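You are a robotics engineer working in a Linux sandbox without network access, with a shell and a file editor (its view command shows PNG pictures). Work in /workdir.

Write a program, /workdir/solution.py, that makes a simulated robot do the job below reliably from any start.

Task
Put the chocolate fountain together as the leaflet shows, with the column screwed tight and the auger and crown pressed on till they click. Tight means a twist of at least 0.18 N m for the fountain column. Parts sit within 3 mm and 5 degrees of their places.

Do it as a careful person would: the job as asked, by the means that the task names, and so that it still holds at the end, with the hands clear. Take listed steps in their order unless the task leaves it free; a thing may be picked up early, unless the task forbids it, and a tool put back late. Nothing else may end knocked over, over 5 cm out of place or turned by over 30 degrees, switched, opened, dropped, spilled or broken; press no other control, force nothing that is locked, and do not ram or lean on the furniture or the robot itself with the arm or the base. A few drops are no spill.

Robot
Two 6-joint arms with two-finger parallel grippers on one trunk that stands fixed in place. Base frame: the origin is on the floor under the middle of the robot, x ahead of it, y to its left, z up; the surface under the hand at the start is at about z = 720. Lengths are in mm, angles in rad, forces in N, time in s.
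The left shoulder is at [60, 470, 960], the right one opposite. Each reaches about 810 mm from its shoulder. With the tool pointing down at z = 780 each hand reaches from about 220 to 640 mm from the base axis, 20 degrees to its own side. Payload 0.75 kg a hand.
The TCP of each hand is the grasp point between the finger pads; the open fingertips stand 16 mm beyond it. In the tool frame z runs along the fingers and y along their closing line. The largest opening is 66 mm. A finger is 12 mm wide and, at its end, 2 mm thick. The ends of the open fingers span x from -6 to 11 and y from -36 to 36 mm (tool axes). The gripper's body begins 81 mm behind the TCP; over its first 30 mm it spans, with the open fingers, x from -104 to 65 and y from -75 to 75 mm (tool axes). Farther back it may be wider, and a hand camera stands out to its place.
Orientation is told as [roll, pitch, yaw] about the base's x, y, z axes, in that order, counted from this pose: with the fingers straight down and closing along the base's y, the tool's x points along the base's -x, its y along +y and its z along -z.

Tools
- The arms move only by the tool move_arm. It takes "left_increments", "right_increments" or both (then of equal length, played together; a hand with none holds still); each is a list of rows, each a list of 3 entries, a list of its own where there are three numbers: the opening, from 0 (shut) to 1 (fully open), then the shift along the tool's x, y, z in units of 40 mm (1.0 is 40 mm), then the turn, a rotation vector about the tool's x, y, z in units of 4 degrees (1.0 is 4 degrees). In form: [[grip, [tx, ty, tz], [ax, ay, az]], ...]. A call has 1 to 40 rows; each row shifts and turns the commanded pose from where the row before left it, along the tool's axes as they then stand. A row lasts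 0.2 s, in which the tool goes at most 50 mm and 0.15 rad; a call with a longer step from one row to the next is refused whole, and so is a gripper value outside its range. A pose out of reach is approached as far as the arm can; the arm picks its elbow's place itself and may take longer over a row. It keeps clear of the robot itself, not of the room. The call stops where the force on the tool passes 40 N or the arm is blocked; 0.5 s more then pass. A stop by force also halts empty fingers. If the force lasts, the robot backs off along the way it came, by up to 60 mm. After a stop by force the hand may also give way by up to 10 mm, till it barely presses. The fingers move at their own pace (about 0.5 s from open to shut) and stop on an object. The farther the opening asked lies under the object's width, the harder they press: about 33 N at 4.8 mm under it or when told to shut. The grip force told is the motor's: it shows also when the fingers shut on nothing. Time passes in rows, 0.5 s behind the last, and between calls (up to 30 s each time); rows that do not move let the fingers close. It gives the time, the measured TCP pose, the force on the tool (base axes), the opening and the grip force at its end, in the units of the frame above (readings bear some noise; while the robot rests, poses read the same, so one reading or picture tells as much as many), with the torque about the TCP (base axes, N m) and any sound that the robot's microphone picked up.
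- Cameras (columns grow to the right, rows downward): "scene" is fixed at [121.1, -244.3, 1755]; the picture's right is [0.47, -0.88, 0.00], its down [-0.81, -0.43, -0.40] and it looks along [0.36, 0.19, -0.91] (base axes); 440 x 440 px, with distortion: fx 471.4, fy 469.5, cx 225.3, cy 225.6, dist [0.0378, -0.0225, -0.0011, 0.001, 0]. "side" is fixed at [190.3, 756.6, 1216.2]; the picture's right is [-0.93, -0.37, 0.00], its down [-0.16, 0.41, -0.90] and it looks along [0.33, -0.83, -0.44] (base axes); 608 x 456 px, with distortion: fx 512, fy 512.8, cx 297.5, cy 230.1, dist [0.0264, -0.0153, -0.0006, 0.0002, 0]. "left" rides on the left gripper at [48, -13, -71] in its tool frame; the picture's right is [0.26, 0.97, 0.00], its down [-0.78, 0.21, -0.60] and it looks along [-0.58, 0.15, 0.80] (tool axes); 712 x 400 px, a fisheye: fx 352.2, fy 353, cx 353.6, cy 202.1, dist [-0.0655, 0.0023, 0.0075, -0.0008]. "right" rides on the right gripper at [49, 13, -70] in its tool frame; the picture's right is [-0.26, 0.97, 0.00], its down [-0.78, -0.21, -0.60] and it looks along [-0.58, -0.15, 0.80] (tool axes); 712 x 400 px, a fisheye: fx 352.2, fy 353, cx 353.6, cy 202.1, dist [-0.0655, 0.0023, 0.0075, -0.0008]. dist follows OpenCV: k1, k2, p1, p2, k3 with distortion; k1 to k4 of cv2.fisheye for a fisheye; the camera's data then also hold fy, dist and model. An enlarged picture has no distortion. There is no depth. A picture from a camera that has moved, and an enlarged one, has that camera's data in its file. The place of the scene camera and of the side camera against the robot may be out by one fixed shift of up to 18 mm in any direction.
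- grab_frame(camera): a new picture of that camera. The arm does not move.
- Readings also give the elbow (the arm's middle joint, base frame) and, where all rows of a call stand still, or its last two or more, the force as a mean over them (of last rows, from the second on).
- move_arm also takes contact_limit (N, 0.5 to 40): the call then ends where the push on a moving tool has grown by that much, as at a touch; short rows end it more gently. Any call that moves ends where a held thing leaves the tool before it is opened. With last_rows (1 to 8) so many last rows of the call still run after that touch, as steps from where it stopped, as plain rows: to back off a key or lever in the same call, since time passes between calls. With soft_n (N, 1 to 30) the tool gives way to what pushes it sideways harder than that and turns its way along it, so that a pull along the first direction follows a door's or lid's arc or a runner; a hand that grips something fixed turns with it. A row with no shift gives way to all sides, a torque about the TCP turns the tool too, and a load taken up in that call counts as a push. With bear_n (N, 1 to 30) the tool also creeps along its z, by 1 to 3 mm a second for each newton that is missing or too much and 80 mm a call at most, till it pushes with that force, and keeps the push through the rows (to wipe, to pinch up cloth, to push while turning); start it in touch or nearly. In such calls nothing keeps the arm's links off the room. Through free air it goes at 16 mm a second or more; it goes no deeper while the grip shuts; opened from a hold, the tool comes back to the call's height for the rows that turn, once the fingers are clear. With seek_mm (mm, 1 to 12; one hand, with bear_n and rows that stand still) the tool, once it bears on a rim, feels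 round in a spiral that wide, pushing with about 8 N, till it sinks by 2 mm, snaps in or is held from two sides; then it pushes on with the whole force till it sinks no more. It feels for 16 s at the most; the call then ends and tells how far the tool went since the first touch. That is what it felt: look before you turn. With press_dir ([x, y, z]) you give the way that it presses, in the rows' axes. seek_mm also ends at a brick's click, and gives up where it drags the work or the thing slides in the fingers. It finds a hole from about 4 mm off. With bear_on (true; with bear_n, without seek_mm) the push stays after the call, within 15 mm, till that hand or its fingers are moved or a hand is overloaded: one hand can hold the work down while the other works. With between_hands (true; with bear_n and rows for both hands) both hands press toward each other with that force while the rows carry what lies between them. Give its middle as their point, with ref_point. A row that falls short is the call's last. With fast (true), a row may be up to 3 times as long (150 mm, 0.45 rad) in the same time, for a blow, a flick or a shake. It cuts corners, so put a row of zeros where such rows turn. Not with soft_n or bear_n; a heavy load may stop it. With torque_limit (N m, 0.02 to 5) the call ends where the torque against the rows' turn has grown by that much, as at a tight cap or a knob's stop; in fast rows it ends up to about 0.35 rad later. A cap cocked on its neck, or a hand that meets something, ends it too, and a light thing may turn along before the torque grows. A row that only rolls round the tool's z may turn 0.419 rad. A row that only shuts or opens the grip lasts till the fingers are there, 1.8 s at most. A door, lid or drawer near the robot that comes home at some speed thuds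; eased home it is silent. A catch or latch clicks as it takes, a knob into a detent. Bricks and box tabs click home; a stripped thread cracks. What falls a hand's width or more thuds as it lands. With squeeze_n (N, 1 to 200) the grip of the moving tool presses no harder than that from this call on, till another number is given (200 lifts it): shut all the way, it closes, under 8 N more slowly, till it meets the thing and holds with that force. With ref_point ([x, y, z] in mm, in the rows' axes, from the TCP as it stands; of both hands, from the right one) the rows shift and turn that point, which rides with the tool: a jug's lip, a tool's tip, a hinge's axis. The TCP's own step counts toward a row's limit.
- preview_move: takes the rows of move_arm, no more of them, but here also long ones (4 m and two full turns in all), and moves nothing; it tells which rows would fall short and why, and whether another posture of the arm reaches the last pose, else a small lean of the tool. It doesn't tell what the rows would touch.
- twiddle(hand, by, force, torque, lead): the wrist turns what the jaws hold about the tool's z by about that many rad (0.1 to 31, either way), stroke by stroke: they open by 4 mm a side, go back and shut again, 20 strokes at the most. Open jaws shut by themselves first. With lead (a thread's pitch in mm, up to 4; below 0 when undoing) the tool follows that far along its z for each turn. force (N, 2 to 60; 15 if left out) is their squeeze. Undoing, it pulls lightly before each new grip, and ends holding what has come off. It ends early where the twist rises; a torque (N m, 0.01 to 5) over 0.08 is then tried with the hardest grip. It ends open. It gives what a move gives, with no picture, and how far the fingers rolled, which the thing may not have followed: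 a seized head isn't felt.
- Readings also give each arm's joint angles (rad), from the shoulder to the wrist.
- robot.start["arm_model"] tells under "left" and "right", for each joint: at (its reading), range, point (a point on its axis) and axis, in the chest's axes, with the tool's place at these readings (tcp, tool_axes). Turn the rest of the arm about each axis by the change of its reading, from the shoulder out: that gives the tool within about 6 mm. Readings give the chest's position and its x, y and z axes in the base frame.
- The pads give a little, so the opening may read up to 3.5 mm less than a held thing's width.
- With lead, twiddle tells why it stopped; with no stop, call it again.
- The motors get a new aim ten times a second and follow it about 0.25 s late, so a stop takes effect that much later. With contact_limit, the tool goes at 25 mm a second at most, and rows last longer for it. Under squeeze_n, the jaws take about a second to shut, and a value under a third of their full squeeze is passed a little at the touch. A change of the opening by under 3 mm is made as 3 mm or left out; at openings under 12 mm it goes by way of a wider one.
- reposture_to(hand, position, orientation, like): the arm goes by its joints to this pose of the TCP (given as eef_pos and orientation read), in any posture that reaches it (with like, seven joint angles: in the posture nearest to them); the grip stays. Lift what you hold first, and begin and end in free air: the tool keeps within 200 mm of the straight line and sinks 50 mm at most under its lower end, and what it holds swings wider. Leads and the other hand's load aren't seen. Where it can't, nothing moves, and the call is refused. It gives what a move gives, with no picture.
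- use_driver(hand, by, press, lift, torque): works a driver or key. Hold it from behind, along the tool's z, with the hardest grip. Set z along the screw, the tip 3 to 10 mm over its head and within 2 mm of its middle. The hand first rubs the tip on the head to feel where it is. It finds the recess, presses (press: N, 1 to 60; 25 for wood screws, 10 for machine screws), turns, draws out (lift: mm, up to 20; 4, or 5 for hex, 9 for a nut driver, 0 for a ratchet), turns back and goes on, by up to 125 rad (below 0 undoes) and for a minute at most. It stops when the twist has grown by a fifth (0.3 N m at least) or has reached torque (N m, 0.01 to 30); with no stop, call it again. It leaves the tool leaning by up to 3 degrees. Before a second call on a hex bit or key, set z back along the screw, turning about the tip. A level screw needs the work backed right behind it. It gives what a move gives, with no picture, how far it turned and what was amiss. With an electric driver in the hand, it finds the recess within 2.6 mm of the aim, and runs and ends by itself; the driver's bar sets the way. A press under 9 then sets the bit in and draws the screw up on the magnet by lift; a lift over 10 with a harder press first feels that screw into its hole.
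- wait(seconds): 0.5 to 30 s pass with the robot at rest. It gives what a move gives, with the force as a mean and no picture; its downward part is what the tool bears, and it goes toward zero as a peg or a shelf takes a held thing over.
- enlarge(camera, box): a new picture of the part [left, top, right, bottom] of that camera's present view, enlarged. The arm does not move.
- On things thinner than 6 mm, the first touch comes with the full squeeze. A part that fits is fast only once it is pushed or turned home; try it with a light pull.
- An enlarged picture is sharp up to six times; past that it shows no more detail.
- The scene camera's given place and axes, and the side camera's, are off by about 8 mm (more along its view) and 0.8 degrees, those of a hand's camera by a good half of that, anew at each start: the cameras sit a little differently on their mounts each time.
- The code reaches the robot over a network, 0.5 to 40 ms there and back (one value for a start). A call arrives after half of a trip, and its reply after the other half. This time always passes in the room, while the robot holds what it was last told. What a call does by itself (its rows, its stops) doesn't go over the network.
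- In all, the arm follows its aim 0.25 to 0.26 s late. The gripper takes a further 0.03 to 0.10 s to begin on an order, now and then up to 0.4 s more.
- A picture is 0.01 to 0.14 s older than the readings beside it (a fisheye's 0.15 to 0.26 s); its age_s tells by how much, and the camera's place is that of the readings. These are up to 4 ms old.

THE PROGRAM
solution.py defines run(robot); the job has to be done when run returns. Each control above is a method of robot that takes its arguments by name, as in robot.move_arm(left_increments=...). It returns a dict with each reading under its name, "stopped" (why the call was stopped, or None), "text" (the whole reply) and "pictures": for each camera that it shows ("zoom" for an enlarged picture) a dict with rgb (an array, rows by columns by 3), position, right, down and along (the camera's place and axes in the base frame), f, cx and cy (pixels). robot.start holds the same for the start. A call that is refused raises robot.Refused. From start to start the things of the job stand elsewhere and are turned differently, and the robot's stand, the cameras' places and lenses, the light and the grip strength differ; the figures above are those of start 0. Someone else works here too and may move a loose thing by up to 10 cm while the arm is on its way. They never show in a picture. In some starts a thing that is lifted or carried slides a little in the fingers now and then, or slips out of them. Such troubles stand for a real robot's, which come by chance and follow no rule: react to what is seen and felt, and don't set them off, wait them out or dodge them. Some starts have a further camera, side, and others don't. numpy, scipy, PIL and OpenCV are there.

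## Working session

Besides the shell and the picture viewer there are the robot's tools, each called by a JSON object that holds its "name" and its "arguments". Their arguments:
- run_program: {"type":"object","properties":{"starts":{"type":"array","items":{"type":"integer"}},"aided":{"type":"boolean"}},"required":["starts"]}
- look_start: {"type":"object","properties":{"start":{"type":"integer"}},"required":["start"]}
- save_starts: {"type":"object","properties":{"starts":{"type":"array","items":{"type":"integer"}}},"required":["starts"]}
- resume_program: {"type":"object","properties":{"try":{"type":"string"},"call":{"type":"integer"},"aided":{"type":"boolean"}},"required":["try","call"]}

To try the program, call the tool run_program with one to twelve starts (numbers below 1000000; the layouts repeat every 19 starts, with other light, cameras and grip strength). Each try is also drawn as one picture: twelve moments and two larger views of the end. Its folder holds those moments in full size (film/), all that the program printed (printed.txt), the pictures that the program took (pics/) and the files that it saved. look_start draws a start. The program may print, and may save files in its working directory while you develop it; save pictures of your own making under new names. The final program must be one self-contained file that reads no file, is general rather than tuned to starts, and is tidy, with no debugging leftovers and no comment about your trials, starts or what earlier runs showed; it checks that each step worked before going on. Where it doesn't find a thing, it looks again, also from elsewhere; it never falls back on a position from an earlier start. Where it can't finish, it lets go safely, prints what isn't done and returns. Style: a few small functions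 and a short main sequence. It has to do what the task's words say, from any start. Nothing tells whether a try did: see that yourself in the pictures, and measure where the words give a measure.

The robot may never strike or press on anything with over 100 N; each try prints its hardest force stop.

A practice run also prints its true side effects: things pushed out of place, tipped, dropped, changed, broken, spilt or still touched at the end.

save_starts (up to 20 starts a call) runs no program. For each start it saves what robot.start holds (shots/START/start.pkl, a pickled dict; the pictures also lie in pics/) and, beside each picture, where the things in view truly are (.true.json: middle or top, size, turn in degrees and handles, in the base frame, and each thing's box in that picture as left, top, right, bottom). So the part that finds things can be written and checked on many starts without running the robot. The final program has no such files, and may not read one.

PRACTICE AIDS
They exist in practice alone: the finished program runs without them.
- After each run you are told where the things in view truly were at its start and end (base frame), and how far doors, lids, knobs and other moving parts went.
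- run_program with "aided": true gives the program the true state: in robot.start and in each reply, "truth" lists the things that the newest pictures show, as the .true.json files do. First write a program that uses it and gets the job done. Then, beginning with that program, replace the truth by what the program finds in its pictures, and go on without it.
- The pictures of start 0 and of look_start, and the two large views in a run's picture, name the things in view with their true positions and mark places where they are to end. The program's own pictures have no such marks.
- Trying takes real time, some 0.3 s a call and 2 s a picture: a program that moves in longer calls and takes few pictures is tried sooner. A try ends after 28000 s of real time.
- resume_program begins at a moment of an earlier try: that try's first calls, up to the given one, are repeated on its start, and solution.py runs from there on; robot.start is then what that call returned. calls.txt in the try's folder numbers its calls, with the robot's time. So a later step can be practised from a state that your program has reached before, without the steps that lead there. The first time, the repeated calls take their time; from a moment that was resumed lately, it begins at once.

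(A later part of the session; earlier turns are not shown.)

```bash
cd /workdir; cat src/p3_arm.py src/p4_bench.py
```

```text
# ---------------------------------------------------------------- the arms

UPPER_ARM, FOREARM, HAND, CRANK = 305.86, 300.0, 199.75, .196
TOOL_DOWN = turn(y=np.pi)
FULL_OPENING = 66.0
FINGER_BALLS = [(0, 1, 14, 2.5), (6, 1, 14, 2.5), (3, 3, 7, 6), (2, 6, -2, 9), (-6, 10, -16, 11), (10, 10, -16, 11),
                (-15, 18, -38, 15), (16, 18, -38, 15), (0, 18, -62, 16)]
HAND_BALLS = [(0, -56, -92, 26), (0, -20, -98, 22), (0, 20, -98, 22), (0, 56, -92, 26), (52, 13, -77, 17),
              (-92, 0, -122, 29), (-55, 0, -132, 20), (0, 0, -130, 36), (0, 0, -170, 36)]
STIFFNESS = np.array([250, 250, 280, 80, 150, 10]) * 1e3          # N mm per rad
# How far the arm's foot (3 shifts, 2 tilts), its 6 joint zeros and its camera's mount may be out.
ARM_DOUBT = np.r_[14, 14, 3, np.array([.5, .5, 1.5, .6, .8, 3, 2, 3]) * DEG, 5, 4, 8, [.4 * DEG] * 3]


def links(q):
    """Elbow, wrist and tool pose, from the shoulder, for the joint angles q."""
    waist, shoulder, elbow, roll, bend, spin = np.moveaxis(np.asarray(q, float), -1, 0)
    at_elbow = turn(z=waist) @ turn(y=shoulder + CRANK) @ shift(z=UPPER_ARM)
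    at_wrist = at_elbow @ turn(y=elbow - CRANK) @ shift(z=FOREARM)
    tool = at_wrist @ turn(z=roll) @ turn(y=bend) @ turn(z=spin) @ shift(z=HAND)
    return at_elbow[..., :3, 3], at_wrist[..., :3, 3], tool


def joint_angles(tool):
    """The inverse of links(); a pose out of reach gives the stretched arm."""
    x, y, z = np.moveaxis(tool[..., :3, 3] - HAND * tool[..., :3, 2], -1, 0)
    fold = np.arccos(np.clip((x * x + y * y + z * z - UPPER_ARM ** 2 - FOREARM ** 2)
                             / (2 * UPPER_ARM * FOREARM), -1, 1))
    waist = np.arctan2(y, x)
    upper = np.arctan2(np.hypot(x, y), z) - np.arctan2(FOREARM * np.sin(fold), UPPER_ARM + FOREARM * np.cos(fold))
    m = turn(y=-upper - fold) @ turn(z=-waist) @ tool
    return vector(waist, upper - CRANK, fold + CRANK, np.arctan2(m[..., 1, 2], m[..., 0, 2]),
                  lean(m), np.arctan2(m[..., 2, 1], -m[..., 2, 0]))


def strain(q):
    """How awkward a posture is: near 0 at ease, infinite at a joint's limit or a singularity."""
    low, high = [-1.7, -1.2, .42, -2.2, .2, -2.85], [1.7, 1.21, 2.85, 2.2, 2.1, 2.85]
    room = np.minimum(q - low, high - q) / [.2, .15, .4, 1.2, .4, .6]
    cost = (np.clip(1 - room, 0, None) ** 2).sum(-1) + .1 * q[..., 3] ** 2 + .03 * q[..., 5] ** 2
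    return np.where((room > 0).all(-1), cost, np.inf)


def jacobian(q, point=(0, 0, 0)):
    """How a point of the tool moves with each joint, as 6 rows."""
    places = apply(links(q + 1e-4 * np.eye(7, 6))[2], np.array([point], float))[:, 0]
    return (places[:6] - places[6]) / 1e-4


def play_limits(q):
    """How far each joint rests past its command after turning forward, and after turning back."""
    reach = abs(jacobian(q)[1, 2]) / 1e3
    return (np.array([-3, 8 * reach, -2, -3, -4, -3]) / 1e3,
            np.array([3, 48 * reach, 15, 3, 6, 3]) / 1e3)


def between(a, b, pace):
    """Postures from a to b, a left out, in which the tool goes at most pace mm at a time."""
    tools = links(np.linspace(a, b, 21))[2]
    steps = inv(tools[:-1]) @ tools[1:]
    longest = max(norm(steps[:, :3, 3], axis=1).max(),
                  300 * Rotation.from_matrix(steps[:, :3, :3]).magnitude().max())
    return list(np.linspace(a, b, 2 + int(20 * longest / pace))[1:])


class Arm:
    """One arm: its calibrated model, and moves that allow for its soft, sticky joints."""

    def __init__(self, robot, name):
        self.robot, self.name, self.reading = robot, name, robot.start
        self.side = 1 if name == 'right' else -1
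        self.shoulder = shift(*np.add(robot.start['chest position'], robot.start['arm_model'][name]['point'][1]))
        self.mount = inv(self.read_pose()) @ camera_pose(robot.start['pictures'][name])
        self.error, self.doubt, self.calibrated = 0 * ARM_DOUBT, np.diag(ARM_DOUBT ** 2), False
        self.grip, self.clicked = 1.0, False
        self.load, self.held = None, None        # the name of the part in the hand, and its pose in the tool frame
        self.rest = np.array([-1.2 * self.side, -.4, 1.8, 0, 1.6, 0])
        self.restart()

    def read_pose(self):
        pose = shift(*self.reading[self.name + '_eef_pos'])
        pose[:3, :3] = Rotation.from_euler('xyz', self.reading[self.name + '_orientation']).as_matrix()
        return pose @ TOOL_DOWN

    @property
    def q(self):
        """The joint readings, worked out from the tool's pose, which is told more finely."""
        return joint_angles(inv(self.shoulder) @ self.read_pose())

    @property
    def opening(self):
        return self.reading[self.name + '_opening']

    @property
    def resistance(self):
        """The torque (N m) against turning clockwise, from the motors' reading and the last joint's wind-up."""
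        share, wind_up = -self.tool()[2, 2], (self.commanded - self.q)[5] * STIFFNESS[5] / 1e3
        return (self.reading[self.name + '_moment'][2] + share * wind_up) / (1 + share ** 2)

    @property
    def load_pose(self):
        return self.tool() @ self.held

    def foot(self, error):
        return self.shoulder @ twist(error[..., :6] * [1, 1, 1, 1, 1, 0])

    def tool(self, q=None, error=None):
        """Where the tool truly is, now or at the joint readings q."""
        q, error = self.q if q is None else q, self.error if error is None else error
        return self.foot(error) @ links(q + error[..., 5:11])[2]

    def eye(self, error=None):
        """The hand camera's true pose in the tool frame."""
        return twist((self.error if error is None else error)[..., 11:17]) @ self.mount

    @property
    def camera(self):
        return self.tool() @ self.eye()

    def solve(self, tool):
        """The joint readings at which the tool truly has this pose."""
        return joint_angles(inv(self.foot(self.error)) @ tool) - self.error[5:11]

    def restart(self):
        """Take up from a command that equals the measured pose."""
        self.command, self.aim = self.read_pose(), self.q
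        self.lag, self.trim = np.zeros(6), np.zeros(6)

    @property
    def commanded(self):
        return joint_angles(inv(self.shoulder) @ self.command)

    def take_stock(self):
        """Count further moves from where the joints have come to rest."""
        self.aim, self.trim = self.q, self.commanded + self.lag - self.q

    def call(self, control, **arguments):
        try:
            self.reading = getattr(self.robot, control)(**arguments)
        except self.robot.Refused as refusal:
            raise Mishap(str(refusal)) from refusal
        self.clicked |= any(sound in (self.reading.get('heard') or '') for sound in ('snap', 'click'))
        return self.reading

    def send(self, postures, **options):
        """Command these postures, one a row."""
        rows = []
        for pose in self.shoulder @ links(postures)[2]:
            x = untwist(inv(self.command) @ pose)
            x /= max(1, norm(x[:3]) / 49, norm(x[3:]) / .148)
            rows.append([self.grip, (x[:3] / 40).tolist(), (x[3:] / (4 * DEG)).tolist()])
            self.command = self.command @ twist(x)
        for first in range(0, len(rows), 40):
            self.call('move_arm', **{self.name + '_increments': rows[first:first + 40]}, **options)
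            if self.reading['stopped']:
                self.restart()
                raise Mishap(self.reading['stopped'])

    def follow(self, waypoints, pace=30, **options):
        """Go through these postures, leading each joint by its play."""
        commands = []
        for waypoint in waypoints:
            for q in between(self.aim, waypoint, pace):
                self.lag = np.clip(self.lag - 12 * (q - self.aim), *play_limits(q))
                self.aim = q
                commands.append(q - self.lag + self.trim)
        self.send(commands + commands[-1:], **options)

    def glide(self, tool, pace=10):
        """Take the tool straight to this pose."""
        start = self.tool(self.aim)
        step = inv(start) @ tool
        shares = np.linspace(0, 1, 2 + int(norm(step[:3, 3]) / 15))[1:]
        self.follow(self.solve(start @ twist(np.outer(shares, untwist(step)))), pace)

    def nudge(self, step):
        """Shift the command by a small step."""
        self.send([joint_angles(inv(self.shoulder) @ shift(*step) @ self.command)])

    def outward(self, place):
        return unit((place - self.shoulder[:3, 3]) * [1, 1, 0])

    def sink(self, goal, slack):
        """Lower the held part to the goal in short steps, steering it back when it strays by more
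        than the slack, till it is there or is held up. Gives how far it stays above the goal.
        It is hardly steered outward, since the elbow sticks when it has to turn back."""
        outward, heights = self.outward(goal), [np.inf] * 5
        axes = np.array([outward, np.cross([0, 0, 1], outward), [0, 0, 1]])
        while True:
            off, trail = axes @ (self.load_pose[:3, 3] - goal), axes @ (self.read_pose() - self.command)[:3, 3]
            held_up = heights[-5] - off[2] < 2 or self.reading[self.name + '_ft_force'][2] > 15
            if off[2] < 0 or held_up:
                break
            heights.append(off[2])
            along, aside, _ = .7 * (np.clip(off, -slack, slack) - off)
            if abs(aside) > .25:
                aside += np.sign(aside) * np.clip(.8 + np.sign(aside) * trail[1], 0, 2)
            self.nudge([np.clip(along, -2, .4), np.clip(aside, -3, 3), -2] @ axes)
        if held_up:
            self.nudge([0, 0, 6])
        self.take_stock()
        return off[2]

    def bear(self, force, point=(0, 0, 0)):
        """Make a point of the tool press down so much harder, slowly, by winding up the joints."""
        start, wind_up = self.commanded, jacobian(self.q, point) @ [0, 0, -force] / STIFFNESS
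        self.trim = self.trim + wind_up
        self.send(start + np.outer(np.r_[np.linspace(0, 1, 2 + int(abs(force) / 3))[1:], 1], wind_up))

    def close_in(self, tool):
        """Bring the open hand along itself to this pose, taking out its miss on the way."""
        for short, pace in ((30, 8), (14, 4), (0, 4)):
            self.take_stock()
            self.glide(tool @ shift(z=-short), pace)

    def set_opening(self, width, **options):
        self.grip = float(np.clip(width / FULL_OPENING, 0, 1))
        self.call('move_arm', **{self.name + '_increments': [[self.grip, [0, 0, 0], [0, 0, 0]]] * 3}, **options)

    def picture(self, points):
        """A picture of these points with the arm at rest; the fingers are left out."""
        self.call('wait', seconds=.5)
        picture = Picture(self.robot, self.name, self.camera, points)
        self.cover_fingers(picture)
        return picture

    def cover_fingers(self, picture):
        for hull in Fingers(self.opening).hulls():
            picture.cover(apply(inv(self.eye()), hull))

    def limbs(self):
        """Corners that enclose the upper arm, the forearm, and each ball of the hand."""
        joints = apply(self.foot(self.error), np.array([(0, 0, 0), *links(self.q)[:2]]))
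        for centres, radius in ((joints[:2], 50), (joints[1:], 42), *zip(*self.bulk(self.q, self.opening))):
            yield (centres[..., None, :] + circle(radius, 0, around(8))).reshape(-1, 3)

    def bulk(self, q, opening):
        """Centres and radii of balls that stand for the forearm and hand at the postures q."""
        balls = np.array([(x, side * y, z, r, side) for side in (1, -1) for x, y, z, r in FINGER_BALLS]
                         + [(x, self.side * y, z, r, 0) for x, y, z, r in HAND_BALLS], float)
        centres = balls[:, :3] + np.multiply.outer(opening / 2, vector(0, balls[:, 4], 0))
        elbow, wrist, tool = links(q + self.error[5:11])
        forearm = np.stack([wrist + share * (elbow - wrist) for share in (0, .15, .3, .5)], -2)
        centres = np.concatenate([apply(tool, centres), forearm], -2)
        return apply(self.foot(self.error), centres), np.r_[balls[:, 3], 38, 38, 38, 32]
# ---------------------------------------------------------------- the table and what is on it

# The height of each part's place over the underside of the base.
SEATS = {'base': 0, 'basin': 60, 'auger': 76, 'column': 63.6,
         'large tier': 97.6, 'middle tier': 125.6, 'small tier': 151.6, 'crown': 187.2}
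LANDMARKS = ('base', 'basin', 'large tier', 'middle tier', 'small tier')
# The ways a part can rest on the table, as the lean of its axis in degrees.
RESTING = {'auger': [0, 90], 'column': [96.1, 0]}


def resting(name, degrees):
    """The pose of a part that rests on the table with its middle over the origin."""
    shape, angle = SHAPES[name], degrees * DEG
    lowest = (shape.corners @ [-np.sin(angle), np.cos(angle)]).min()
    return shift(-np.sin(angle) * shape.height / 2, 0, TABLE - lowest) @ turn(y=angle)


def grid(xs, ys):
    return np.stack(np.meshgrid(xs, ys, indexing='ij'), -1)


def surface(shape):
    """Points all over a part, about 6 mm apart."""
    rings = np.vstack([np.linspace(a, b, 1 + int(norm(b - a) / 6), endpoint=False)
                       for a, b in zip(shape.corners, np.roll(shape.corners, -1, 0))])
    return np.vstack([circle(r, z, around(1 + int(r))) for r, z in rings])


def wide_picture(observer, x=0, y=0, half=9):
    """A picture of a square part of an observer's view, given by the slopes of its rays."""
    return observer.picture(apply(observer.camera, np.array([[x - half, y - half, 1], [x + half, y + half, 1]])))


class Bench:
    """What is known of the table: the parts' poses, the free room and the clutter.
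    Like an arm it is an observer, with a camera (the scene's) and pictures."""
    CELLS = grid(np.arange(180., 900, 5), np.arange(-800., 800, 5))

    def __init__(self, robot):
        self.robot, self.arms = robot, [Arm(robot, 'right'), Arm(robot, 'left')]
        self.camera, self.levelled = camera_pose(robot.start['pictures']['scene']), False
        self.poses, self.built, self.lost = {}, ['base'], []
        self.bare, self.clutter = None, cKDTree([[0, 0, 0]])

    def picture(self, points):
        """A picture of these points; the arms are left out."""
        picture = Picture(self.robot, 'scene', self.camera, points)
        for arm in self.arms:
            for limb in arm.limbs():
                picture.cover(apply(picture.view, limb))
        return picture

    @property
    def fountain(self):
        """The part by which the fountain, as far as it is built, is known."""
        return 'basin' if 'basin' in self.built or norm(self.off_seat('basin')) < 25 else 'base'

    def guesses(self, picture, name):
        """Likely poses of a part in a wide picture: the best few for each way that it can rest."""
        shape, steps = SHAPES[name], np.arange(0, 100, 2.5)
        patch, ring = shift(*grid(steps, steps).reshape(-1, 2).T), circle(shape.radius + 50, TABLE, around(12))
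        tone = cv2.blur(picture.tones[shape.skin[-1][0]], (15, 15))
        taken = self.obstacles(*self.lost, *self.built * (name == self.fountain), 'peg')
        raised = shift(z=SEATS[name] if name == self.fountain else 0)
        if name in self.poses and [name] == list(SEATS)[len(self.built):][:1]:
            yield self.seat(name)
        if name == 'auger':
            yield from (peg @ shift(z=Peg.TOP) for peg in self.guesses(picture, 'peg'))
        for degrees in RESTING.get(name, [0]):
            headings = turn(z=around(48)[:48 if degrees % 180 else 12 if name == 'peg' else 1])
            rests, found = raised @ headings @ resting(name, degrees), []
            for corner in shift(*self.CELLS[::20, ::20].reshape(-1, 2).T):
                spots = (corner @ patch)[::3 if len(rests) > 1 else 1]
                middles = (spots @ rests[0] @ np.r_[shape.skin[len(shape.skin) // 2][1].mean(0), 1])[:, :3]
                around_it = picture.project(apply(picture.view @ spots, ring))
                spots = spots[(sample(tone, picture.project(apply(picture.view, middles))[None])[0] > .2)
                              & (sample(picture.tones['dark'], around_it).mean(1) < .45)
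                              & (sample(picture.tones['table'], around_it).mean(1) > .3 * (len(rests) > 1) - .01)
                              & (taken.query(middles, distance_upper_bound=30)[0] > 25)]
                for rest in rests if len(spots) else ():
                    scores = picture.scores(shape, picture.view @ spots @ rest)
                    found.append((scores.max(), spots[scores.argmax()] @ rest))
            for _ in range(3):
                score, best = max(found, key=lambda item: item[0], default=(0, None))
                if score > .08:
                    yield best
                    found = [item for item in found if norm(shape.middle(item[1]) - shape.middle(best)) > 25
                             or item[1][:3, 2] @ best[:3, 2] < -.8]

    def confirm(self, observer, name, guess):
        """Look closely at a guess; note the pose of the part, or of the whole fountain, if it is there."""
        shape, group = SHAPES[name], {name: guess}
        if name == self.fountain == 'basin':
            group = {part: guess @ inv(self.poses[name]) @ self.poses[part] for part in (*self.built, name)}
        picture, middle = observer.picture(cage(shape, guess, 22)), shape.middle(guess)
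        depth = unit(picture.camera[:3, 3] - middle) * (1 if self.levelled else 15)
        doubts = [4, 4, .01, 1e-4, 1e-4, 1e-4] if len(group) > 1 else [4, 4, 2, .03, .03, .1]
        change, match = fit_parts(picture, [(SHAPES[part], pose) for part, pose in group.items()], middle,
                                  np.vstack([np.diag(doubts), np.r_[depth, 0, 0, 0]]),
                                  self.parts(set(self.poses) - {*group, *self.lost, 'peg', 'auger'}))
        if match < .62 or picture.likeness(shape, (picture.view @ change @ guess)[None])[0] < .6:
            return False
        self.poses.update({part: change @ pose for part, pose in group.items()})
        if name == 'auger' and lean(guess) < .2 and abs(guess[2, 3] - TABLE - Peg.TOP) < 7:
            self.poses['peg'] = change @ guess @ shift(z=-Peg.TOP)
        return True

    def find(self, observer, picture):
        """Look for the lost parts in an observer's wide picture."""
        for name in list(self.lost):
            if any(self.confirm(observer, name, guess) for guess in self.guesses(picture, name)):
                self.lost.remove(name)

    def survey(self):
        """See with the scene camera where the fountain and the parts on the table are now."""
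        names = [self.fountain] + [name for name in (*LANDMARKS, 'crown', 'column', 'auger')
                                   if name not in (*self.built, *(arm.load for arm in self.arms))]
        self.lost = [name for name in names if not (name in self.poses and self.confirm(self, name, self.poses[name]))]
        overview = wide_picture(self)
        self.find(self, overview)
        for x, y in grid([0, -.25, .25], [0, -.25, .25]).reshape(-1, 2):
            if self.lost:
                self.find(self, wide_picture(self, x, y, .22))
        if not self.levelled and len(set(LANDMARKS) & set(self.poses)) >= 3:
            self.level()
        self.map_clutter(overview)

    def level(self):
        """Correct the scene camera's pose so that the upright parts stand on a level table."""
        rows, wanted = [], []
        for pose in (self.poses[name] for name in LANDMARKS if name in self.poses):
            x, y, z = pose[:3, 3]
            rows += [[1, y, 500 - x], [0, 0, 300], [0, -300, 0]]
            wanted += [TABLE - z, -300 * pose[0, 2], -300 * pose[1, 2]]
        rise, about_x, about_y = np.linalg.lstsq(np.array(rows), np.array(wanted), rcond=None)[0]
        change = nudged(np.eye(4), [0, 0, rise, about_x, about_y, 0], [500, 0, TABLE])
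        self.camera, self.levelled = change @ self.camera, True
        self.poses = {name: self.bedded(name, change @ pose, self.camera) for name, pose in self.poses.items()}

    @staticmethod
    def bedded(name, pose, camera):
        """The nearest resting pose that looks the same from the camera."""
        shape, eye = SHAPES[name], camera[:3, 3]
        rests = [resting(name, degrees) for degrees in RESTING.get(name, [0])]
        rests += [shift(z=TABLE + Peg.TOP)] * (name == 'auger')
        rest, ray = min(rests, key=lambda rest: abs(lean(rest) - lean(pose))), shape.middle(pose) - eye
        spot = eye + ray * (shape.middle(rest)[2] - eye[2]) / ray[2]
        x, y = (pose @ inv(rest))[:2, 0]
        return shift(*spot[:2]) @ turn(z=np.arctan2(y, x)) @ rest

    def map_clutter(self, overview):
        """Tell bare table from the floor and from other things, which count as 100 mm high."""
        def disc(mm):
            return cv2.getStructuringElement(cv2.MORPH_ELLIPSE, (mm // 5 * 2 + 1,) * 2)

        rgb, bare, view = np.float32(overview.rgb), overview.tones['table'], inv(self.camera)
        light = np.median(rgb[bare > 0, 0])
        for name in self.poses:
            overview.cover(apply(view, self.cloud([name])))
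        pixels = overview.project(apply(view, vector(*np.moveaxis(self.CELLS, -1, 0), TABLE)))
        red, _, blue = np.moveaxis(sample(rgb, pixels), -1, 0)
        other = sample(overview.open * (1 - bare), pixels) > .5
        floor = cv2.dilate(cv2.erode(np.uint8(other & (red < .45 * light)), disc(15)), disc(25)) > 0
        marks = other & ~floor & ((red < .75 * light) | (blue > 1.15 * red))
        clutter = cv2.morphologyEx(np.uint8(other & ~floor) & cv2.dilate(np.uint8(marks), disc(25)),
                                   cv2.MORPH_OPEN, disc(5)) > 0
        self.bare = 5 * cv2.distanceTransform(np.uint8(~floor & ~clutter & (red > 0)), cv2.DIST_L2, 5)
        spots = self.CELLS[::2, ::2][clutter[::2, ::2]]
        self.clutter = cKDTree(np.vstack([vector(*spots.T, TABLE + z) for z in range(20, 101, 20)] + [[0, 0, 0]]))

    def seat(self, name):
        """The upright pose in which a part belongs: on the column once that is there, else on the base."""
        x, y = self.poses['base'][:2, 3]
        if 'column' in self.built:
            x, y = (self.poses['column'] @ shift(z=100))[:2, 3]
        return shift(x, y, self.poses['base'][2, 3] + SEATS[name])

    def off_seat(self, name):
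        """How far a part's middle is from where it belongs."""
        if name not in self.poses or 'base' not in self.poses:
            return np.full(3, np.inf)
        return SHAPES[name].middle(self.poses[name]) - SHAPES[name].middle(self.seat(name))

    def sits(self, name):
        """Whether a part is down on its seat, or the column on its thread."""
        off = self.off_seat(name)
        return norm(off[:2]) < 2.5 and off[2] < (9 if name == 'column' else 2.5) and lean(self.poses[name]) < 4 * DEG

    def rise(self, name, pose):
        """How far a part has to rise from this pose to be well clear of what is in or around it."""
        part, others = apply(pose, surface(SHAPES[name])), self.obstacles(name).data
        near = cKDTree(part[:, :2]).query(others[:, :2], distance_upper_bound=12)[0] < 12
        return max(others[near, 2].max(initial=0) - part[:, 2].min(), 5) + 25

    def parts(self, names):
        return [(SHAPES[name], self.poses[name]) for name in names]

    def cloud(self, names):
        return np.vstack([apply(self.poses[name], surface(SHAPES[name])) for name in names] or [[0, 0, 0]])

    def obstacles(self, *but):
        return cKDTree(self.cloud([name for name in self.poses if name not in but]))


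def clearance(tree, centres, radii, floor=-np.inf):
    """For each posture, the least room (up to about 60 mm) between its balls and the points or floor."""
    distance = np.minimum(tree.query(centres, distance_upper_bound=100)[0], 100)
    return (np.minimum(distance, centres[..., 2] - floor) - radii).min(-1)


def route(bench, arm, goal, margin=20):
    """Postures that lead to the goal over whatever is in the way, as low as that allows."""
    tree, best = bench.obstacles(arm.load), (-np.inf, None)
    ends = arm.tool(np.array([arm.aim, goal]))
    for level in np.arange(ends[:, 2, 3].min(), 1150, 30):
        high = arm.solve(shift(z=np.clip(level - ends[:, 2, 3], 0, None)) @ ends)
        folded = np.clip(.45 - high[:, 2:3], 0, None) * [0, -.5, 1, 0, -.5, 0]
        stops = [arm.aim, *np.clip(high + folded, [-3, -3, 0, -3, .22, -2.9], [3, 3, 3, 3, 2.15, 2.9]), goal]
        path = np.array([arm.aim] + [q for a, b in zip(stops, stops[1:]) for q in between(a, b, 15)])
        room, tools = clearance(tree, *arm.bulk(path, arm.opening), TABLE), arm.tool(path)
        if arm.load:
            points = apply(tools @ arm.held, surface(SHAPES[arm.load])[::5])
            room = np.minimum(room, clearance(tree, points, 0, TABLE))
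        away = norm(tools[:, None, :3, 3] - ends[:, :3, 3], axis=2)
        spare = (room - np.minimum(margin, (room[[0, -1]] - 2 + .2 * away).min(1))).min()
        cluttered = clearance(bench.clutter, *arm.bulk(path, arm.opening))
        spare = min(spare, cluttered.min() - min(0, cluttered[0] - 10, cluttered[-1] - 10))
        if spare >= 0:
            return stops[1:]
        best = max(best, (spare, stops[1:]), key=lambda option: option[0])
    if best[0] < -margin:
        raise Mishap(f'no free way for the {arm.name} arm')
    return best[1]


def travel(bench, arm, goal):
    arm.trim = arm.trim / 2
    arm.follow(route(bench, arm, goal), 25 if arm.load else 38)


# ---------------------------------------------------------------- calibration

def viewpoints(bench, arm):
    """Safe postures from which the hand camera sees several parts, each unlike those before it."""
    q = np.random.default_rng(0).uniform([-1.3, -.3, .8, -.7, .5, -1.6], [1.3, .9, 2.3, .7, 1.7, 1.6], (30000, 6))
    tools = arm.tool(q)
    middles = np.array([SHAPES[name].middle(bench.poses[name]) for name in LANDMARKS if name in bench.poses])
    x, y, z = np.moveaxis(apply(inv(tools @ arm.eye()), middles), -1, 0)
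    seen = ((z < 480) & (abs(x) < .75 * z) & (abs(y) < .6 * z) & ((y < -.3 * z) | (abs(x) < .3 * z))).sum(1)
    safe = (abs(tools[:, 2, 3] - 950) < 90) & (tools[:, 0, 3] > 250) & (lean(tools) > 2.3) & (seen > 0)
    q, seen = q[safe], seen[safe]
    bulk = arm.bulk(q, FULL_OPENING)
    seen *= np.minimum(clearance(bench.obstacles(), *bulk), clearance(bench.clutter, *bulk)) > 50
    seen *= bulk[0][..., 0].max(1) < middles[:, 0].max() + 100
    if np.count_nonzero(seen) < 60:
        raise Mishap(f'the {arm.name} hand has no view of the parts')
    q = q[seen >= min(np.sort(seen)[-60], 3)]
    chosen = [q[norm(q - q.mean(0), axis=1).argmin()]]
    while len(chosen) < 12:
        unlike = norm((q[:, None] - chosen) * [2, 2, 1, 1.5, 1.5, .7], axis=2).min(1)
        chosen.append(q[unlike.argmax()])
    return chosen


def learn(arm, picture, scene):
    """Improve the arm's model from one picture; scene(error) gives what should be in it."""
    count = len(arm.error)
    noise = np.diag(np.square([.4, .4, .4, .002, .002, .002]))
    x, spread, match = fit(picture, lambda x: [(shape, twist(x[..., count:]) @ pose) for shape, pose in scene(x)],
                           np.r_[arm.error, np.zeros(6)], block_diag(arm.doubt, noise))
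    if match > .55:
        arm.error, arm.doubt = x[:count], spread[:count, :count]
    return match > .55


def calibrate(bench, arm):
    """Find the hand camera's place from the fingers, and the arm's errors from views of the parts."""
    parts = [(SHAPES[name], bench.poses[name]) for name in LANDMARKS if name in bench.poses]
    mounted, views = False, 0
    for q in viewpoints(bench, arm):
        travel(bench, arm, q)
        picture = wide_picture(arm, half=.75)
        if not mounted:
            picture.open[:] = 1
            mounted = learn(arm, picture, lambda x: [(Fingers(arm.opening), inv(arm.eye(x)))])
            arm.cover_fingers(picture)
        if mounted:
            views += learn(arm, picture, lambda x: [(shape, inv(arm.tool(arm.q, x) @ arm.eye(x)) @ pose)
                                                    for shape, pose in parts])
        if views == 6:
            arm.calibrated = True
            return
    arm.error, arm.doubt = 0 * ARM_DOUBT, np.diag(ARM_DOUBT ** 2)
    raise Mishap(f'the {arm.name} arm could not be calibrated')
```

```bash
cd /workdir; cat src/p5_plan.py src/p6_handle.py src/p7_main.py
```

```text
# ---------------------------------------------------------------- grasps and plans

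STAND_OFF = 55.0
SPINS = turn(z=around(60))
RELAY_COST = 1.2
Leg = namedtuple('Leg', 'cost arm grasp width start end')


def pinches(height, depth, width, tilts, radius=0, flare=0, cost=0):
    """Grasps as (tool pose in the part's frame, width, cost). The pads' point at that depth meets
    the part at that height and radius, with the tool tilted about its closing line."""
    return [(shift(0, radius, height) @ turn(x=-flare * DEG) @ turn(y=tilt * DEG) @ TOOL_DOWN @ shift(-3, 0, -depth),
             width, cost + ((abs(tilt) - tilts[0]) / 60) ** 2) for tilt in sorted({*tilts, *np.negative(tilts)})]


TILTS = (0, 15, 25, 33, 40, 46, 52)
GRASPS = {
    'basin': pinches(22, 3, 3, TILTS, 75.7, 25.5) + pinches(22, 3, 3, TILTS, -75.7, -25.5),
    'auger': pinches(88, 0, 21, (0, 15, 30, 45)) + pinches(80, 10, 21, (45, 60, 75), cost=.7),
    'column': (pinches(120, 3, 30, (0, 20, 40)) + pinches(117, 6, 30, (60, 75, 90, 105), cost=.8)
               + pinches(91, 6, 36, (50, 40, 60, 70, 80, 90), cost=.3) + pinches(64, 6, 42, (50, 40, 60), cost=.2)
               + pinches(30, 9, 48, (96, 66, 81, 111, 126, 141), cost=.3)),
    'large tier': pinches(26, 11, 51, TILTS),
    'middle tier': pinches(26, 11, 45, TILTS),
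    'small tier': pinches(26, 11, 39, TILTS),
    'crown': pinches(20, 7, 50.8, TILTS),
}
TWISTS = pinches(120, 3, 30, (0, 20, 30, 40, 50, 60, 70))


def gape(width):
    """How far the fingers open to take or leave a thing of this width."""
    return np.clip(width + 14, 22, FULL_OPENING)


def shortfall(room, wanted):
    """A cost that grows from 0 to 2 as the room shrinks from what is wanted to next to none."""
    return np.where(room > 2, 2 * np.clip(1 - room / wanted, 0, 1) ** 2, np.inf)


def hold_costs(bench, arm, name, pose, choices, rise):
    """The cost of taking a part from this pose, or leaving it there, for each spin about its axis and
    each choice of grasp. The part rises straight up; the open hand backs off along itself."""
    grasps, widths, costs = map(np.array, zip(*choices))
    tools = (pose @ SPINS)[:, None] @ grasps
    q = arm.solve(np.stack([tools, tools @ shift(z=-STAND_OFF), shift(z=rise) @ tools]))
    cost = strain(q).max(0) + costs / 2
    cost[np.ptp(q, axis=0).max(-1) > 1.2] = np.inf
    able = np.isfinite(cost)
    if able.any():
        gapes = gape(widths[able.nonzero()[1]])
        centres, radii = arm.bulk(q[:2, able], np.array([gapes, 0 * gapes + FULL_OPENING]))
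        itself = cKDTree(apply(pose, surface(SHAPES[name])))
        cost[able] += (shortfall(clearance(bench.obstacles(name), centres, radii).min(0), 20)
                       + shortfall(clearance(itself, centres[0][:, radii > 16], radii[radii > 16]), 12)
                       + shortfall((centres[0, :, :, 2] - radii).min(1) - TABLE, 10)
                       + np.clip(.5 - clearance(bench.clutter, centres, radii).min(0) / 25, 0, None) ** 2)
    return cost


def station(bench, name, pose):
    """A pose of a part, with the hold costs there for each arm, spin and grasp."""
    rise = bench.rise(name, pose)
    return pose, np.array([hold_costs(bench, arm, name, pose, GRASPS[name], rise) for arm in bench.arms])


def best_leg(bench, name, start, end):
    """The cheapest way to carry a part from one station to another in one grasp."""
    costs = start[1].min(1) + end[1].min(1)
    a, k = np.unravel_index(costs.argmin(), costs.shape)
    return Leg(costs[a, k], bench.arms[a], *GRASPS[name][k][:2],
               *(pose @ SPINS[holds[a, :, k].argmin()] for pose, holds in (start, end)))


def stopovers(bench, name):
    """Poses on the bare table, well apart, in which a part could be set down, each with a cost."""
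    shape, spots = SHAPES[name], bench.CELLS[::2, ::2].reshape(-1, 2)
    room = np.minimum(cKDTree(bench.obstacles(name).data[:, :2]).query(spots)[0], bench.bare[::2, ::2].ravel())
    for degrees in RESTING.get(name, [0]):
        spare = room - (max(shape.height / 2, shape.radius) + 10 if degrees % 180 else shape.radius)
        costs = shortfall(spare - 6, 50) + (spots[:, 0] / 700) ** 4
        headings = turn(z=around(8 if degrees % 180 else 1))
        for _ in range(64 // len(headings)):
            best = costs.argmin()
            if np.isfinite(costs[best]):
                yield from ((pose, costs[best]) for pose in shift(*spots[best]) @ headings @ resting(name, degrees))
                costs[norm(spots - spots[best], axis=1) < (90 if degrees % 180 else 40)] = np.inf


def relay(bench, later, name, limit):
    """The first leg of the cheapest way to a part's seat by way of the table, where it can be taken anew
    or by the other hand, or None. The second leg is taken when the bench is as later shows it."""
    here, there, best = station(bench, name, bench.poses[name]), station(later, name, later.seat(name)), None
    for pose, cost in stopovers(bench, name):
        if RELAY_COST + cost + here[1].min() + there[1].min() < limit:
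            stop = station(bench, name, pose)
            first = best_leg(bench, name, here, stop)
            second = best_leg(later, name, stop if later is bench else station(later, name, pose), there)
            total = RELAY_COST + cost + first.cost + second.cost
            if total < limit:
                best, limit = first._replace(cost=total), total
    return best


def plan(bench, name):
    """The next leg of a part's way, and whether it ends on the seat."""
    direct = best_leg(bench, name, station(bench, name, bench.poses[name]), station(bench, name, bench.seat(name)))
    leg = relay(bench, bench, name, direct.cost)
    return leg or direct, not leg


def foreseen(bench, name):
    """The bench as it will be when it is this part's turn."""
    later = copy(bench)
    later.poses = {**bench.poses, **{part: bench.seat(part) for part in list(SEATS)[:list(SEATS).index(name)]}}
    return later


def parking(bench, arm):
    """The pose on the table in which the held part is best put down."""
    choices = [(inv(arm.held), arm.opening, 0)]
    options = [(cost + hold_costs(bench, arm, arm.load, pose, choices, 30)[:, 0], pose)
               for pose, cost in stopovers(bench, arm.load)]
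    costs, pose = min(options, key=lambda option: option[0].min(), default=(np.full(1, np.inf), None))
    if not np.isfinite(costs.min()):
        raise Mishap(f'there is nowhere to put the {arm.load} down')
    return pose @ SPINS[costs.argmin()]


def best_stroke(bench):
    """A leg that turns the column clockwise where it stands, as far as is easy, and the angle of that turn."""
    pose, options = shift(*bench.poses['column'][:3, 3]), []
    costs = np.array([hold_costs(bench, arm, 'column', pose, TWISTS, 5) for arm in bench.arms])
    for count in (30, 24, 18, 14, 10, 7, 4):
        worst = np.max([np.roll(costs, i, 1) for i in range(count + 1)], 0) + 12 / count
        options.append((worst.min(), count, *np.unravel_index(worst.argmin(), worst.shape)))
    cost, count, a, i, k = min(options)
    return (Leg(cost, bench.arms[a], *TWISTS[k][:2], pose @ SPINS[i], pose @ SPINS[i - count]),
            2 * np.pi * count / len(SPINS))
# ---------------------------------------------------------------- handling

# The heights over its seat at which each part comes to an edge that it has to pass.
EDGES = {'basin': [16], 'auger': [14], 'column': [120], 'large tier': [84, 28], 'middle tier': [56, 26],
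         'small tier': [30], 'crown': [8.5]}
CLICKING = ('auger', 'crown')
THREAD_PITCH = 3.0
TIGHT = .24          # N m over the torque of free turning


def spun_like(pose, other):
    """The pose, turned about its own axis to face as the other does."""
    x, y = (inv(pose) @ other)[:2, 0]
    return pose @ turn(z=np.arctan2(y, x))


def see_load(bench, arm):
    """Measure how the part lies in the hand; it may have slid or swung between the pads."""
    tool, shape = arm.tool(), SHAPES[arm.load]
    picture, axes = arm.picture(cage(shape, arm.load_pose, 20)), block_diag(tool[:3, :3].T, tool[:3, :3].T)
    fits = [fit_parts(picture, [(shape, arm.load_pose)], tool[:3, 3],
                      np.diag([slid, 1.5, slid, .05, slid / 30, .05]) @ axes, bench.parts(bench.built))
            for slid in (2, 6, 14)]
    change, match = fits[np.argmax([match - .04 * rank for rank, (_, match) in enumerate(fits)])]
    if match < .55:
        raise Mishap(f'the {arm.load} is not seen in the hand')
    arm.held = inv(tool) @ spun_like(change @ arm.load_pose, arm.load_pose)


def see_fountain(bench, observer, name, pose):
    """Look past the named part, which has this pose. Measure where the fountain stands, and then, more
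    finely, the base or column that takes the part. Tells whether the observer sees it."""
    built, others = [part for part in bench.built if part != name], [(SHAPES[name], pose)]
    mate = 'column' if 'column' in built else 'base'
    picture = observer.picture(np.vstack([cage(*part, 10) for part in bench.parts(built)]))
    change, match = fit_parts(picture, bench.parts(built), bench.poses['base'][:3, 3],
                              np.diag([3, 3, 1, .002, .002, .002]), others)
    if match < .55:
        return False
    for part in built:
        bench.poses[part] = shift(*(change @ bench.poses[part])[:3, 3])
    change, match = fit_parts(picture, bench.parts([mate]), bench.poses[mate][:3, 3],
                              np.diag([.5, .5, .3, .002, .002, .002]), others + bench.parts(set(built) - {mate}))
    if match > .55:
        bench.poses[mate] = change @ bench.poses[mate]
    return True


def reach_for(bench, name, leg):
    """Look at the part from close by and put the open fingers around it."""
    arm = leg.arm
    if not np.isfinite(leg.cost):
        raise Mishap(f'no grasp suits the {name}')
    travel(bench, arm, arm.solve(leg.start @ leg.grasp @ shift(z=-STAND_OFF)))
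    if not bench.confirm(arm, name, leg.start):
        raise Mishap(f'the {name} is not where it was')
    arm.set_opening(gape(leg.width))
    arm.close_in(spun_like(bench.poses[name], leg.start) @ leg.grasp)


def grip(arm, width):
    arm.set_opening(0)
    if not .7 * width - 1 < arm.opening < width + 7:
        raise Mishap('the fingers missed their hold')


def take(bench, name, leg):
    """Grasp the part, lift it and see how it lies in the hand."""
    arm = leg.arm
    reach_for(bench, name, leg)
    grip(arm, leg.width)
    arm.load, arm.held = name, inv(arm.tool()) @ spun_like(bench.poses[name], leg.start)
    lift(bench, arm)
    see_load(bench, arm)


def lift(bench, arm):
    arm.glide(shift(z=bench.rise(arm.load, arm.load_pose)) @ arm.tool(arm.aim), 6)


def carry(bench, arm, pose):
    """Bring the held part over this pose."""
    travel(bench, arm, arm.solve(shift(z=bench.rise(arm.load, pose)) @ pose @ inv(arm.held)))


def hover(bench, arm, pose, height):
    """Hold the part this high over a pose, a little outward of it, and see that it has not slid."""
    place = shift(*2 * arm.outward(pose[:3, 3]) + [0, 0, height]) @ pose
    for _ in range(3):
        wanted = place @ inv(arm.held)
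        arm.glide(wanted, 6)
        see_load(bench, arm)
        if norm(untwist(inv(place) @ wanted @ arm.held) * [1, 1, 1, 90, 90, 0]) < 3:
            return
        arm.glide(shift(z=12) @ place @ inv(arm.held), 6)
    raise Mishap(f'the {arm.load} keeps sliding in the hand')


def let_go(bench, arm):
    """Open the hand and back it off."""
    if arm.load:
        bench.poses[arm.load] = bench.seat(arm.load) if arm.load in bench.built else arm.load_pose
    arm.load = None
    arm.set_opening(gape(arm.opening))
    arm.take_stock()
    arm.glide(arm.tool() @ shift(z=-STAND_OFF), 8)
    arm.set_opening(FULL_OPENING)


def set_down(bench, arm, pose):
    """Put the held part on the table."""
    carry(bench, arm, pose)
    arm.sink(pose[:3, 3] - [0, 0, .5], 3)
    let_go(bench, arm)


def pass_edge(bench, arm, seat, edge):
    """Ease the held part over an edge; where it catches, lift it and aim anew. Gives the seat."""
    for _ in range(5):
        hover(bench, arm, seat, edge + 18)
        if not any(see_fountain(bench, observer, arm.load, arm.load_pose) for observer in (arm, bench)):
            raise Mishap('the fountain is not where it was')
        aimed, seat = seat, spun_like(bench.seat(arm.load), seat)
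        if norm((seat - aimed)[:2, 3]) < 3:
            arm.sink(seat[:3, 3] + [0, 0, edge - 4], 0)
            see_load(bench, arm)
            off = (arm.load_pose - seat)[:3, 3]
            if off[2] < edge - 2 and norm(off[:2]) < 2.5 and lean(arm.load_pose) < 3 * DEG:
                return seat
        arm.glide(shift(z=seat[2, 3] + edge + 30 - arm.load_pose[2, 3]) @ arm.tool(), 6)
    raise Mishap(f'the {arm.load} does not go on')


def press(arm):
    """Press the held part down, harder and harder, till it clicks."""
    total = 0
    for more in (12, 6, 5, 4, 3, 3, 3):
        if not arm.clicked:
            arm.bear(more, arm.held[:3, 3])
            total += more
    arm.bear(-total, arm.held[:3, 3])


def fit_on(bench, arm, seat):
    """Lower the held part onto the fountain. It counts as built in once it clicks or is seen to sit."""
    name, arm.clicked = arm.load, False
    carry(bench, arm, seat)
    try:
        for edge in EDGES[name]:
            seat = pass_edge(bench, arm, seat, edge)
        arm.sink(seat[:3, 3] + [0, 0, .5], 1)
        if name in CLICKING:
            press(arm)
    finally:
        if name in CLICKING and arm.clicked:
            bench.built.append(name)
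    let_go(bench, arm)
    see_fountain(bench, arm, name, bench.poses[name])
    if name not in CLICKING and bench.confirm(arm, name, bench.poses[name]) and bench.sits(name):
        bench.built.append(name)


def stroke(arm, pose, grasp, span, to_go, torques):
    """Turn the gripped column clockwise, bearing down so that the base stays put, and by small steps once
    its seat is near. Adds to the list of torques felt, and tells whether they show it to be tight."""
    turned, tight = 0, False
    arm.bear(8)
    while turned < span and not tight:
        step = min(np.clip(to_go - turned - 75 * DEG, 2.5 * DEG, 30 * DEG), span - turned)
        angles = turned + np.linspace(0, step, 2 + int(step / (6.1 * DEG)))[1:]
        arm.follow(arm.solve(shift(z=-angles * THREAD_PITCH / 2 / np.pi) @ pose @ turn(z=-angles) @ grasp), 38)
        turned += step
        torques.append(arm.resistance)
        rise = torques[-3:] - np.median(torques)
        tight = rise.mean() > TIGHT and rise.min() > .6 * TIGHT
    arm.bear(-8)
    return tight
# ---------------------------------------------------------------- the job

def look_for(bench, *names):
    """Survey the table with both arms out of the way. If the fountain or one of these parts
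    is not found, look for it through the hand cameras too."""
    bench.survey()
    wanted = {bench.fountain, *names}
    for arm in bench.arms:
        for q in viewpoints(bench, arm) if arm.calibrated and wanted & set(bench.lost) else ():
            if wanted & set(bench.lost):
                travel(bench, arm, q)
                bench.find(arm, wide_picture(arm, half=.75))
        retire(bench, arm)
    if wanted & set(bench.lost):
        raise Mishap('not found: ' + ', '.join(bench.lost))


def prepare(bench):
    """Find the parts and calibrate both arms."""
    look_for(bench)
    if not bench.levelled:
        raise Mishap('too few parts are in view')
    for arm in bench.arms:
        if not arm.calibrated:
            calibrate(bench, arm)
            retire(bench, arm)


def make_room(bench, name):
    """Move a part now if the growing fountain would keep the hands from it."""
    later = foreseen(bench, name)
    leg = name not in bench.lost and relay(bench, later, name, plan(later, name)[0].cost - 1.5)
    if leg:
        take(bench, name, leg)
        set_down(bench, leg.arm, leg.end)
        retire(bench, leg.arm)
        look_for(bench, name)


def put_on(bench, name):
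    """Bring a part to its seat, by way of the table if no one grasp suits both ends."""
    for _ in range(4):
        if name not in bench.built:
            look_for(bench, name)
            if name not in CLICKING and bench.sits(name):
                bench.built.append(name)
        if name in bench.built:
            return
        leg, last = plan(bench, name)
        take(bench, name, leg)
        (fit_on if last else set_down)(bench, leg.arm, leg.end)
        retire(bench, leg.arm)
    raise Mishap(f'the {name} has not got to its seat')


def thread_left(bench, arm):
    """See how far the column still stands above its seat."""
    see_fountain(bench, arm, 'column', bench.poses['column'])
    if not bench.confirm(arm, 'column', bench.poses['column']):
        raise Mishap('the column is not where it was')
    return bench.off_seat('column')[2]


def screw_tight(bench, torques):
    """Screw the column down, stroke by stroke, till it is tight."""
    look_for(bench)
    leg, span = best_stroke(bench)
    arm = leg.arm
    reach_for(bench, 'column', leg)
    for _ in range(2 + int(7 * np.pi / span)):
        to_go = thread_left(bench, arm) * 2 * np.pi / THREAD_PITCH
        pose = spun_like(shift(*(bench.poses['column'] @ shift(z=120))[:3, 3] - [0, 0, 120]), leg.start)
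        arm.glide(pose @ leg.grasp, 4)
        grip(arm, leg.width)
        if stroke(arm, pose, leg.grasp, span, to_go, torques):
            let_go(bench, arm)
            if thread_left(bench, arm) > 2:
                raise Mishap('the column jams above its seat')
            return
        arm.set_opening(leg.width + 24)
        arm.follow(arm.solve(pose @ turn(z=np.linspace(-span, 0, 2 + int(span / .11))) @ leg.grasp), 38)
    raise Mishap('the column does not get tight')


def retire(bench, arm):
    if norm(arm.aim - arm.rest) > .2:
        travel(bench, arm, arm.rest)


def clear_hands(bench):
    """Put down what is still held, unless it already rests on the fountain, and take both arms away."""
    for arm in bench.arms:
        if (arm.load and arm.load not in bench.built and arm.opening > 1
                and norm((arm.load_pose - bench.seat(arm.load))[:3, 3]) > 9):
            lift(bench, arm)
            carry(bench, arm, shift(z=120) @ parking(bench, arm))
            bench.survey()
            set_down(bench, arm, parking(bench, arm))
        if arm.grip < 1:
            let_go(bench, arm)
        retire(bench, arm)


def attempt(bench, step, *arguments):
    """Do a step with clear hands, again if it goes wrong. Tells whether it got done."""
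    for _ in range(7):
        try:
            clear_hands(bench)
            step(bench, *arguments)
            return True
        except Mishap as mishap:
            print(f'{step.__name__}: {mishap}')
    return False


def run(robot):
    bench = Bench(robot)
    steps = {name: (put_on, name) for name in ('basin', 'auger', 'column')}
    steps['screwing the column tight'] = (screw_tight, [])
    steps.update({name: (put_on, name) for name in ('large tier', 'middle tier', 'small tier', 'crown')})
    undone = list(steps)
    if attempt(bench, prepare):
        for name in EDGES:
            attempt(bench, make_room, name)
        while undone and attempt(bench, *steps[undone[0]]):
            undone.pop(0)
    if not attempt(bench, look_for):
        undone.append('the last look at the fountain')
    print('Not done: ' + ', '.join(undone) if undone else 'The fountain is assembled.')
```

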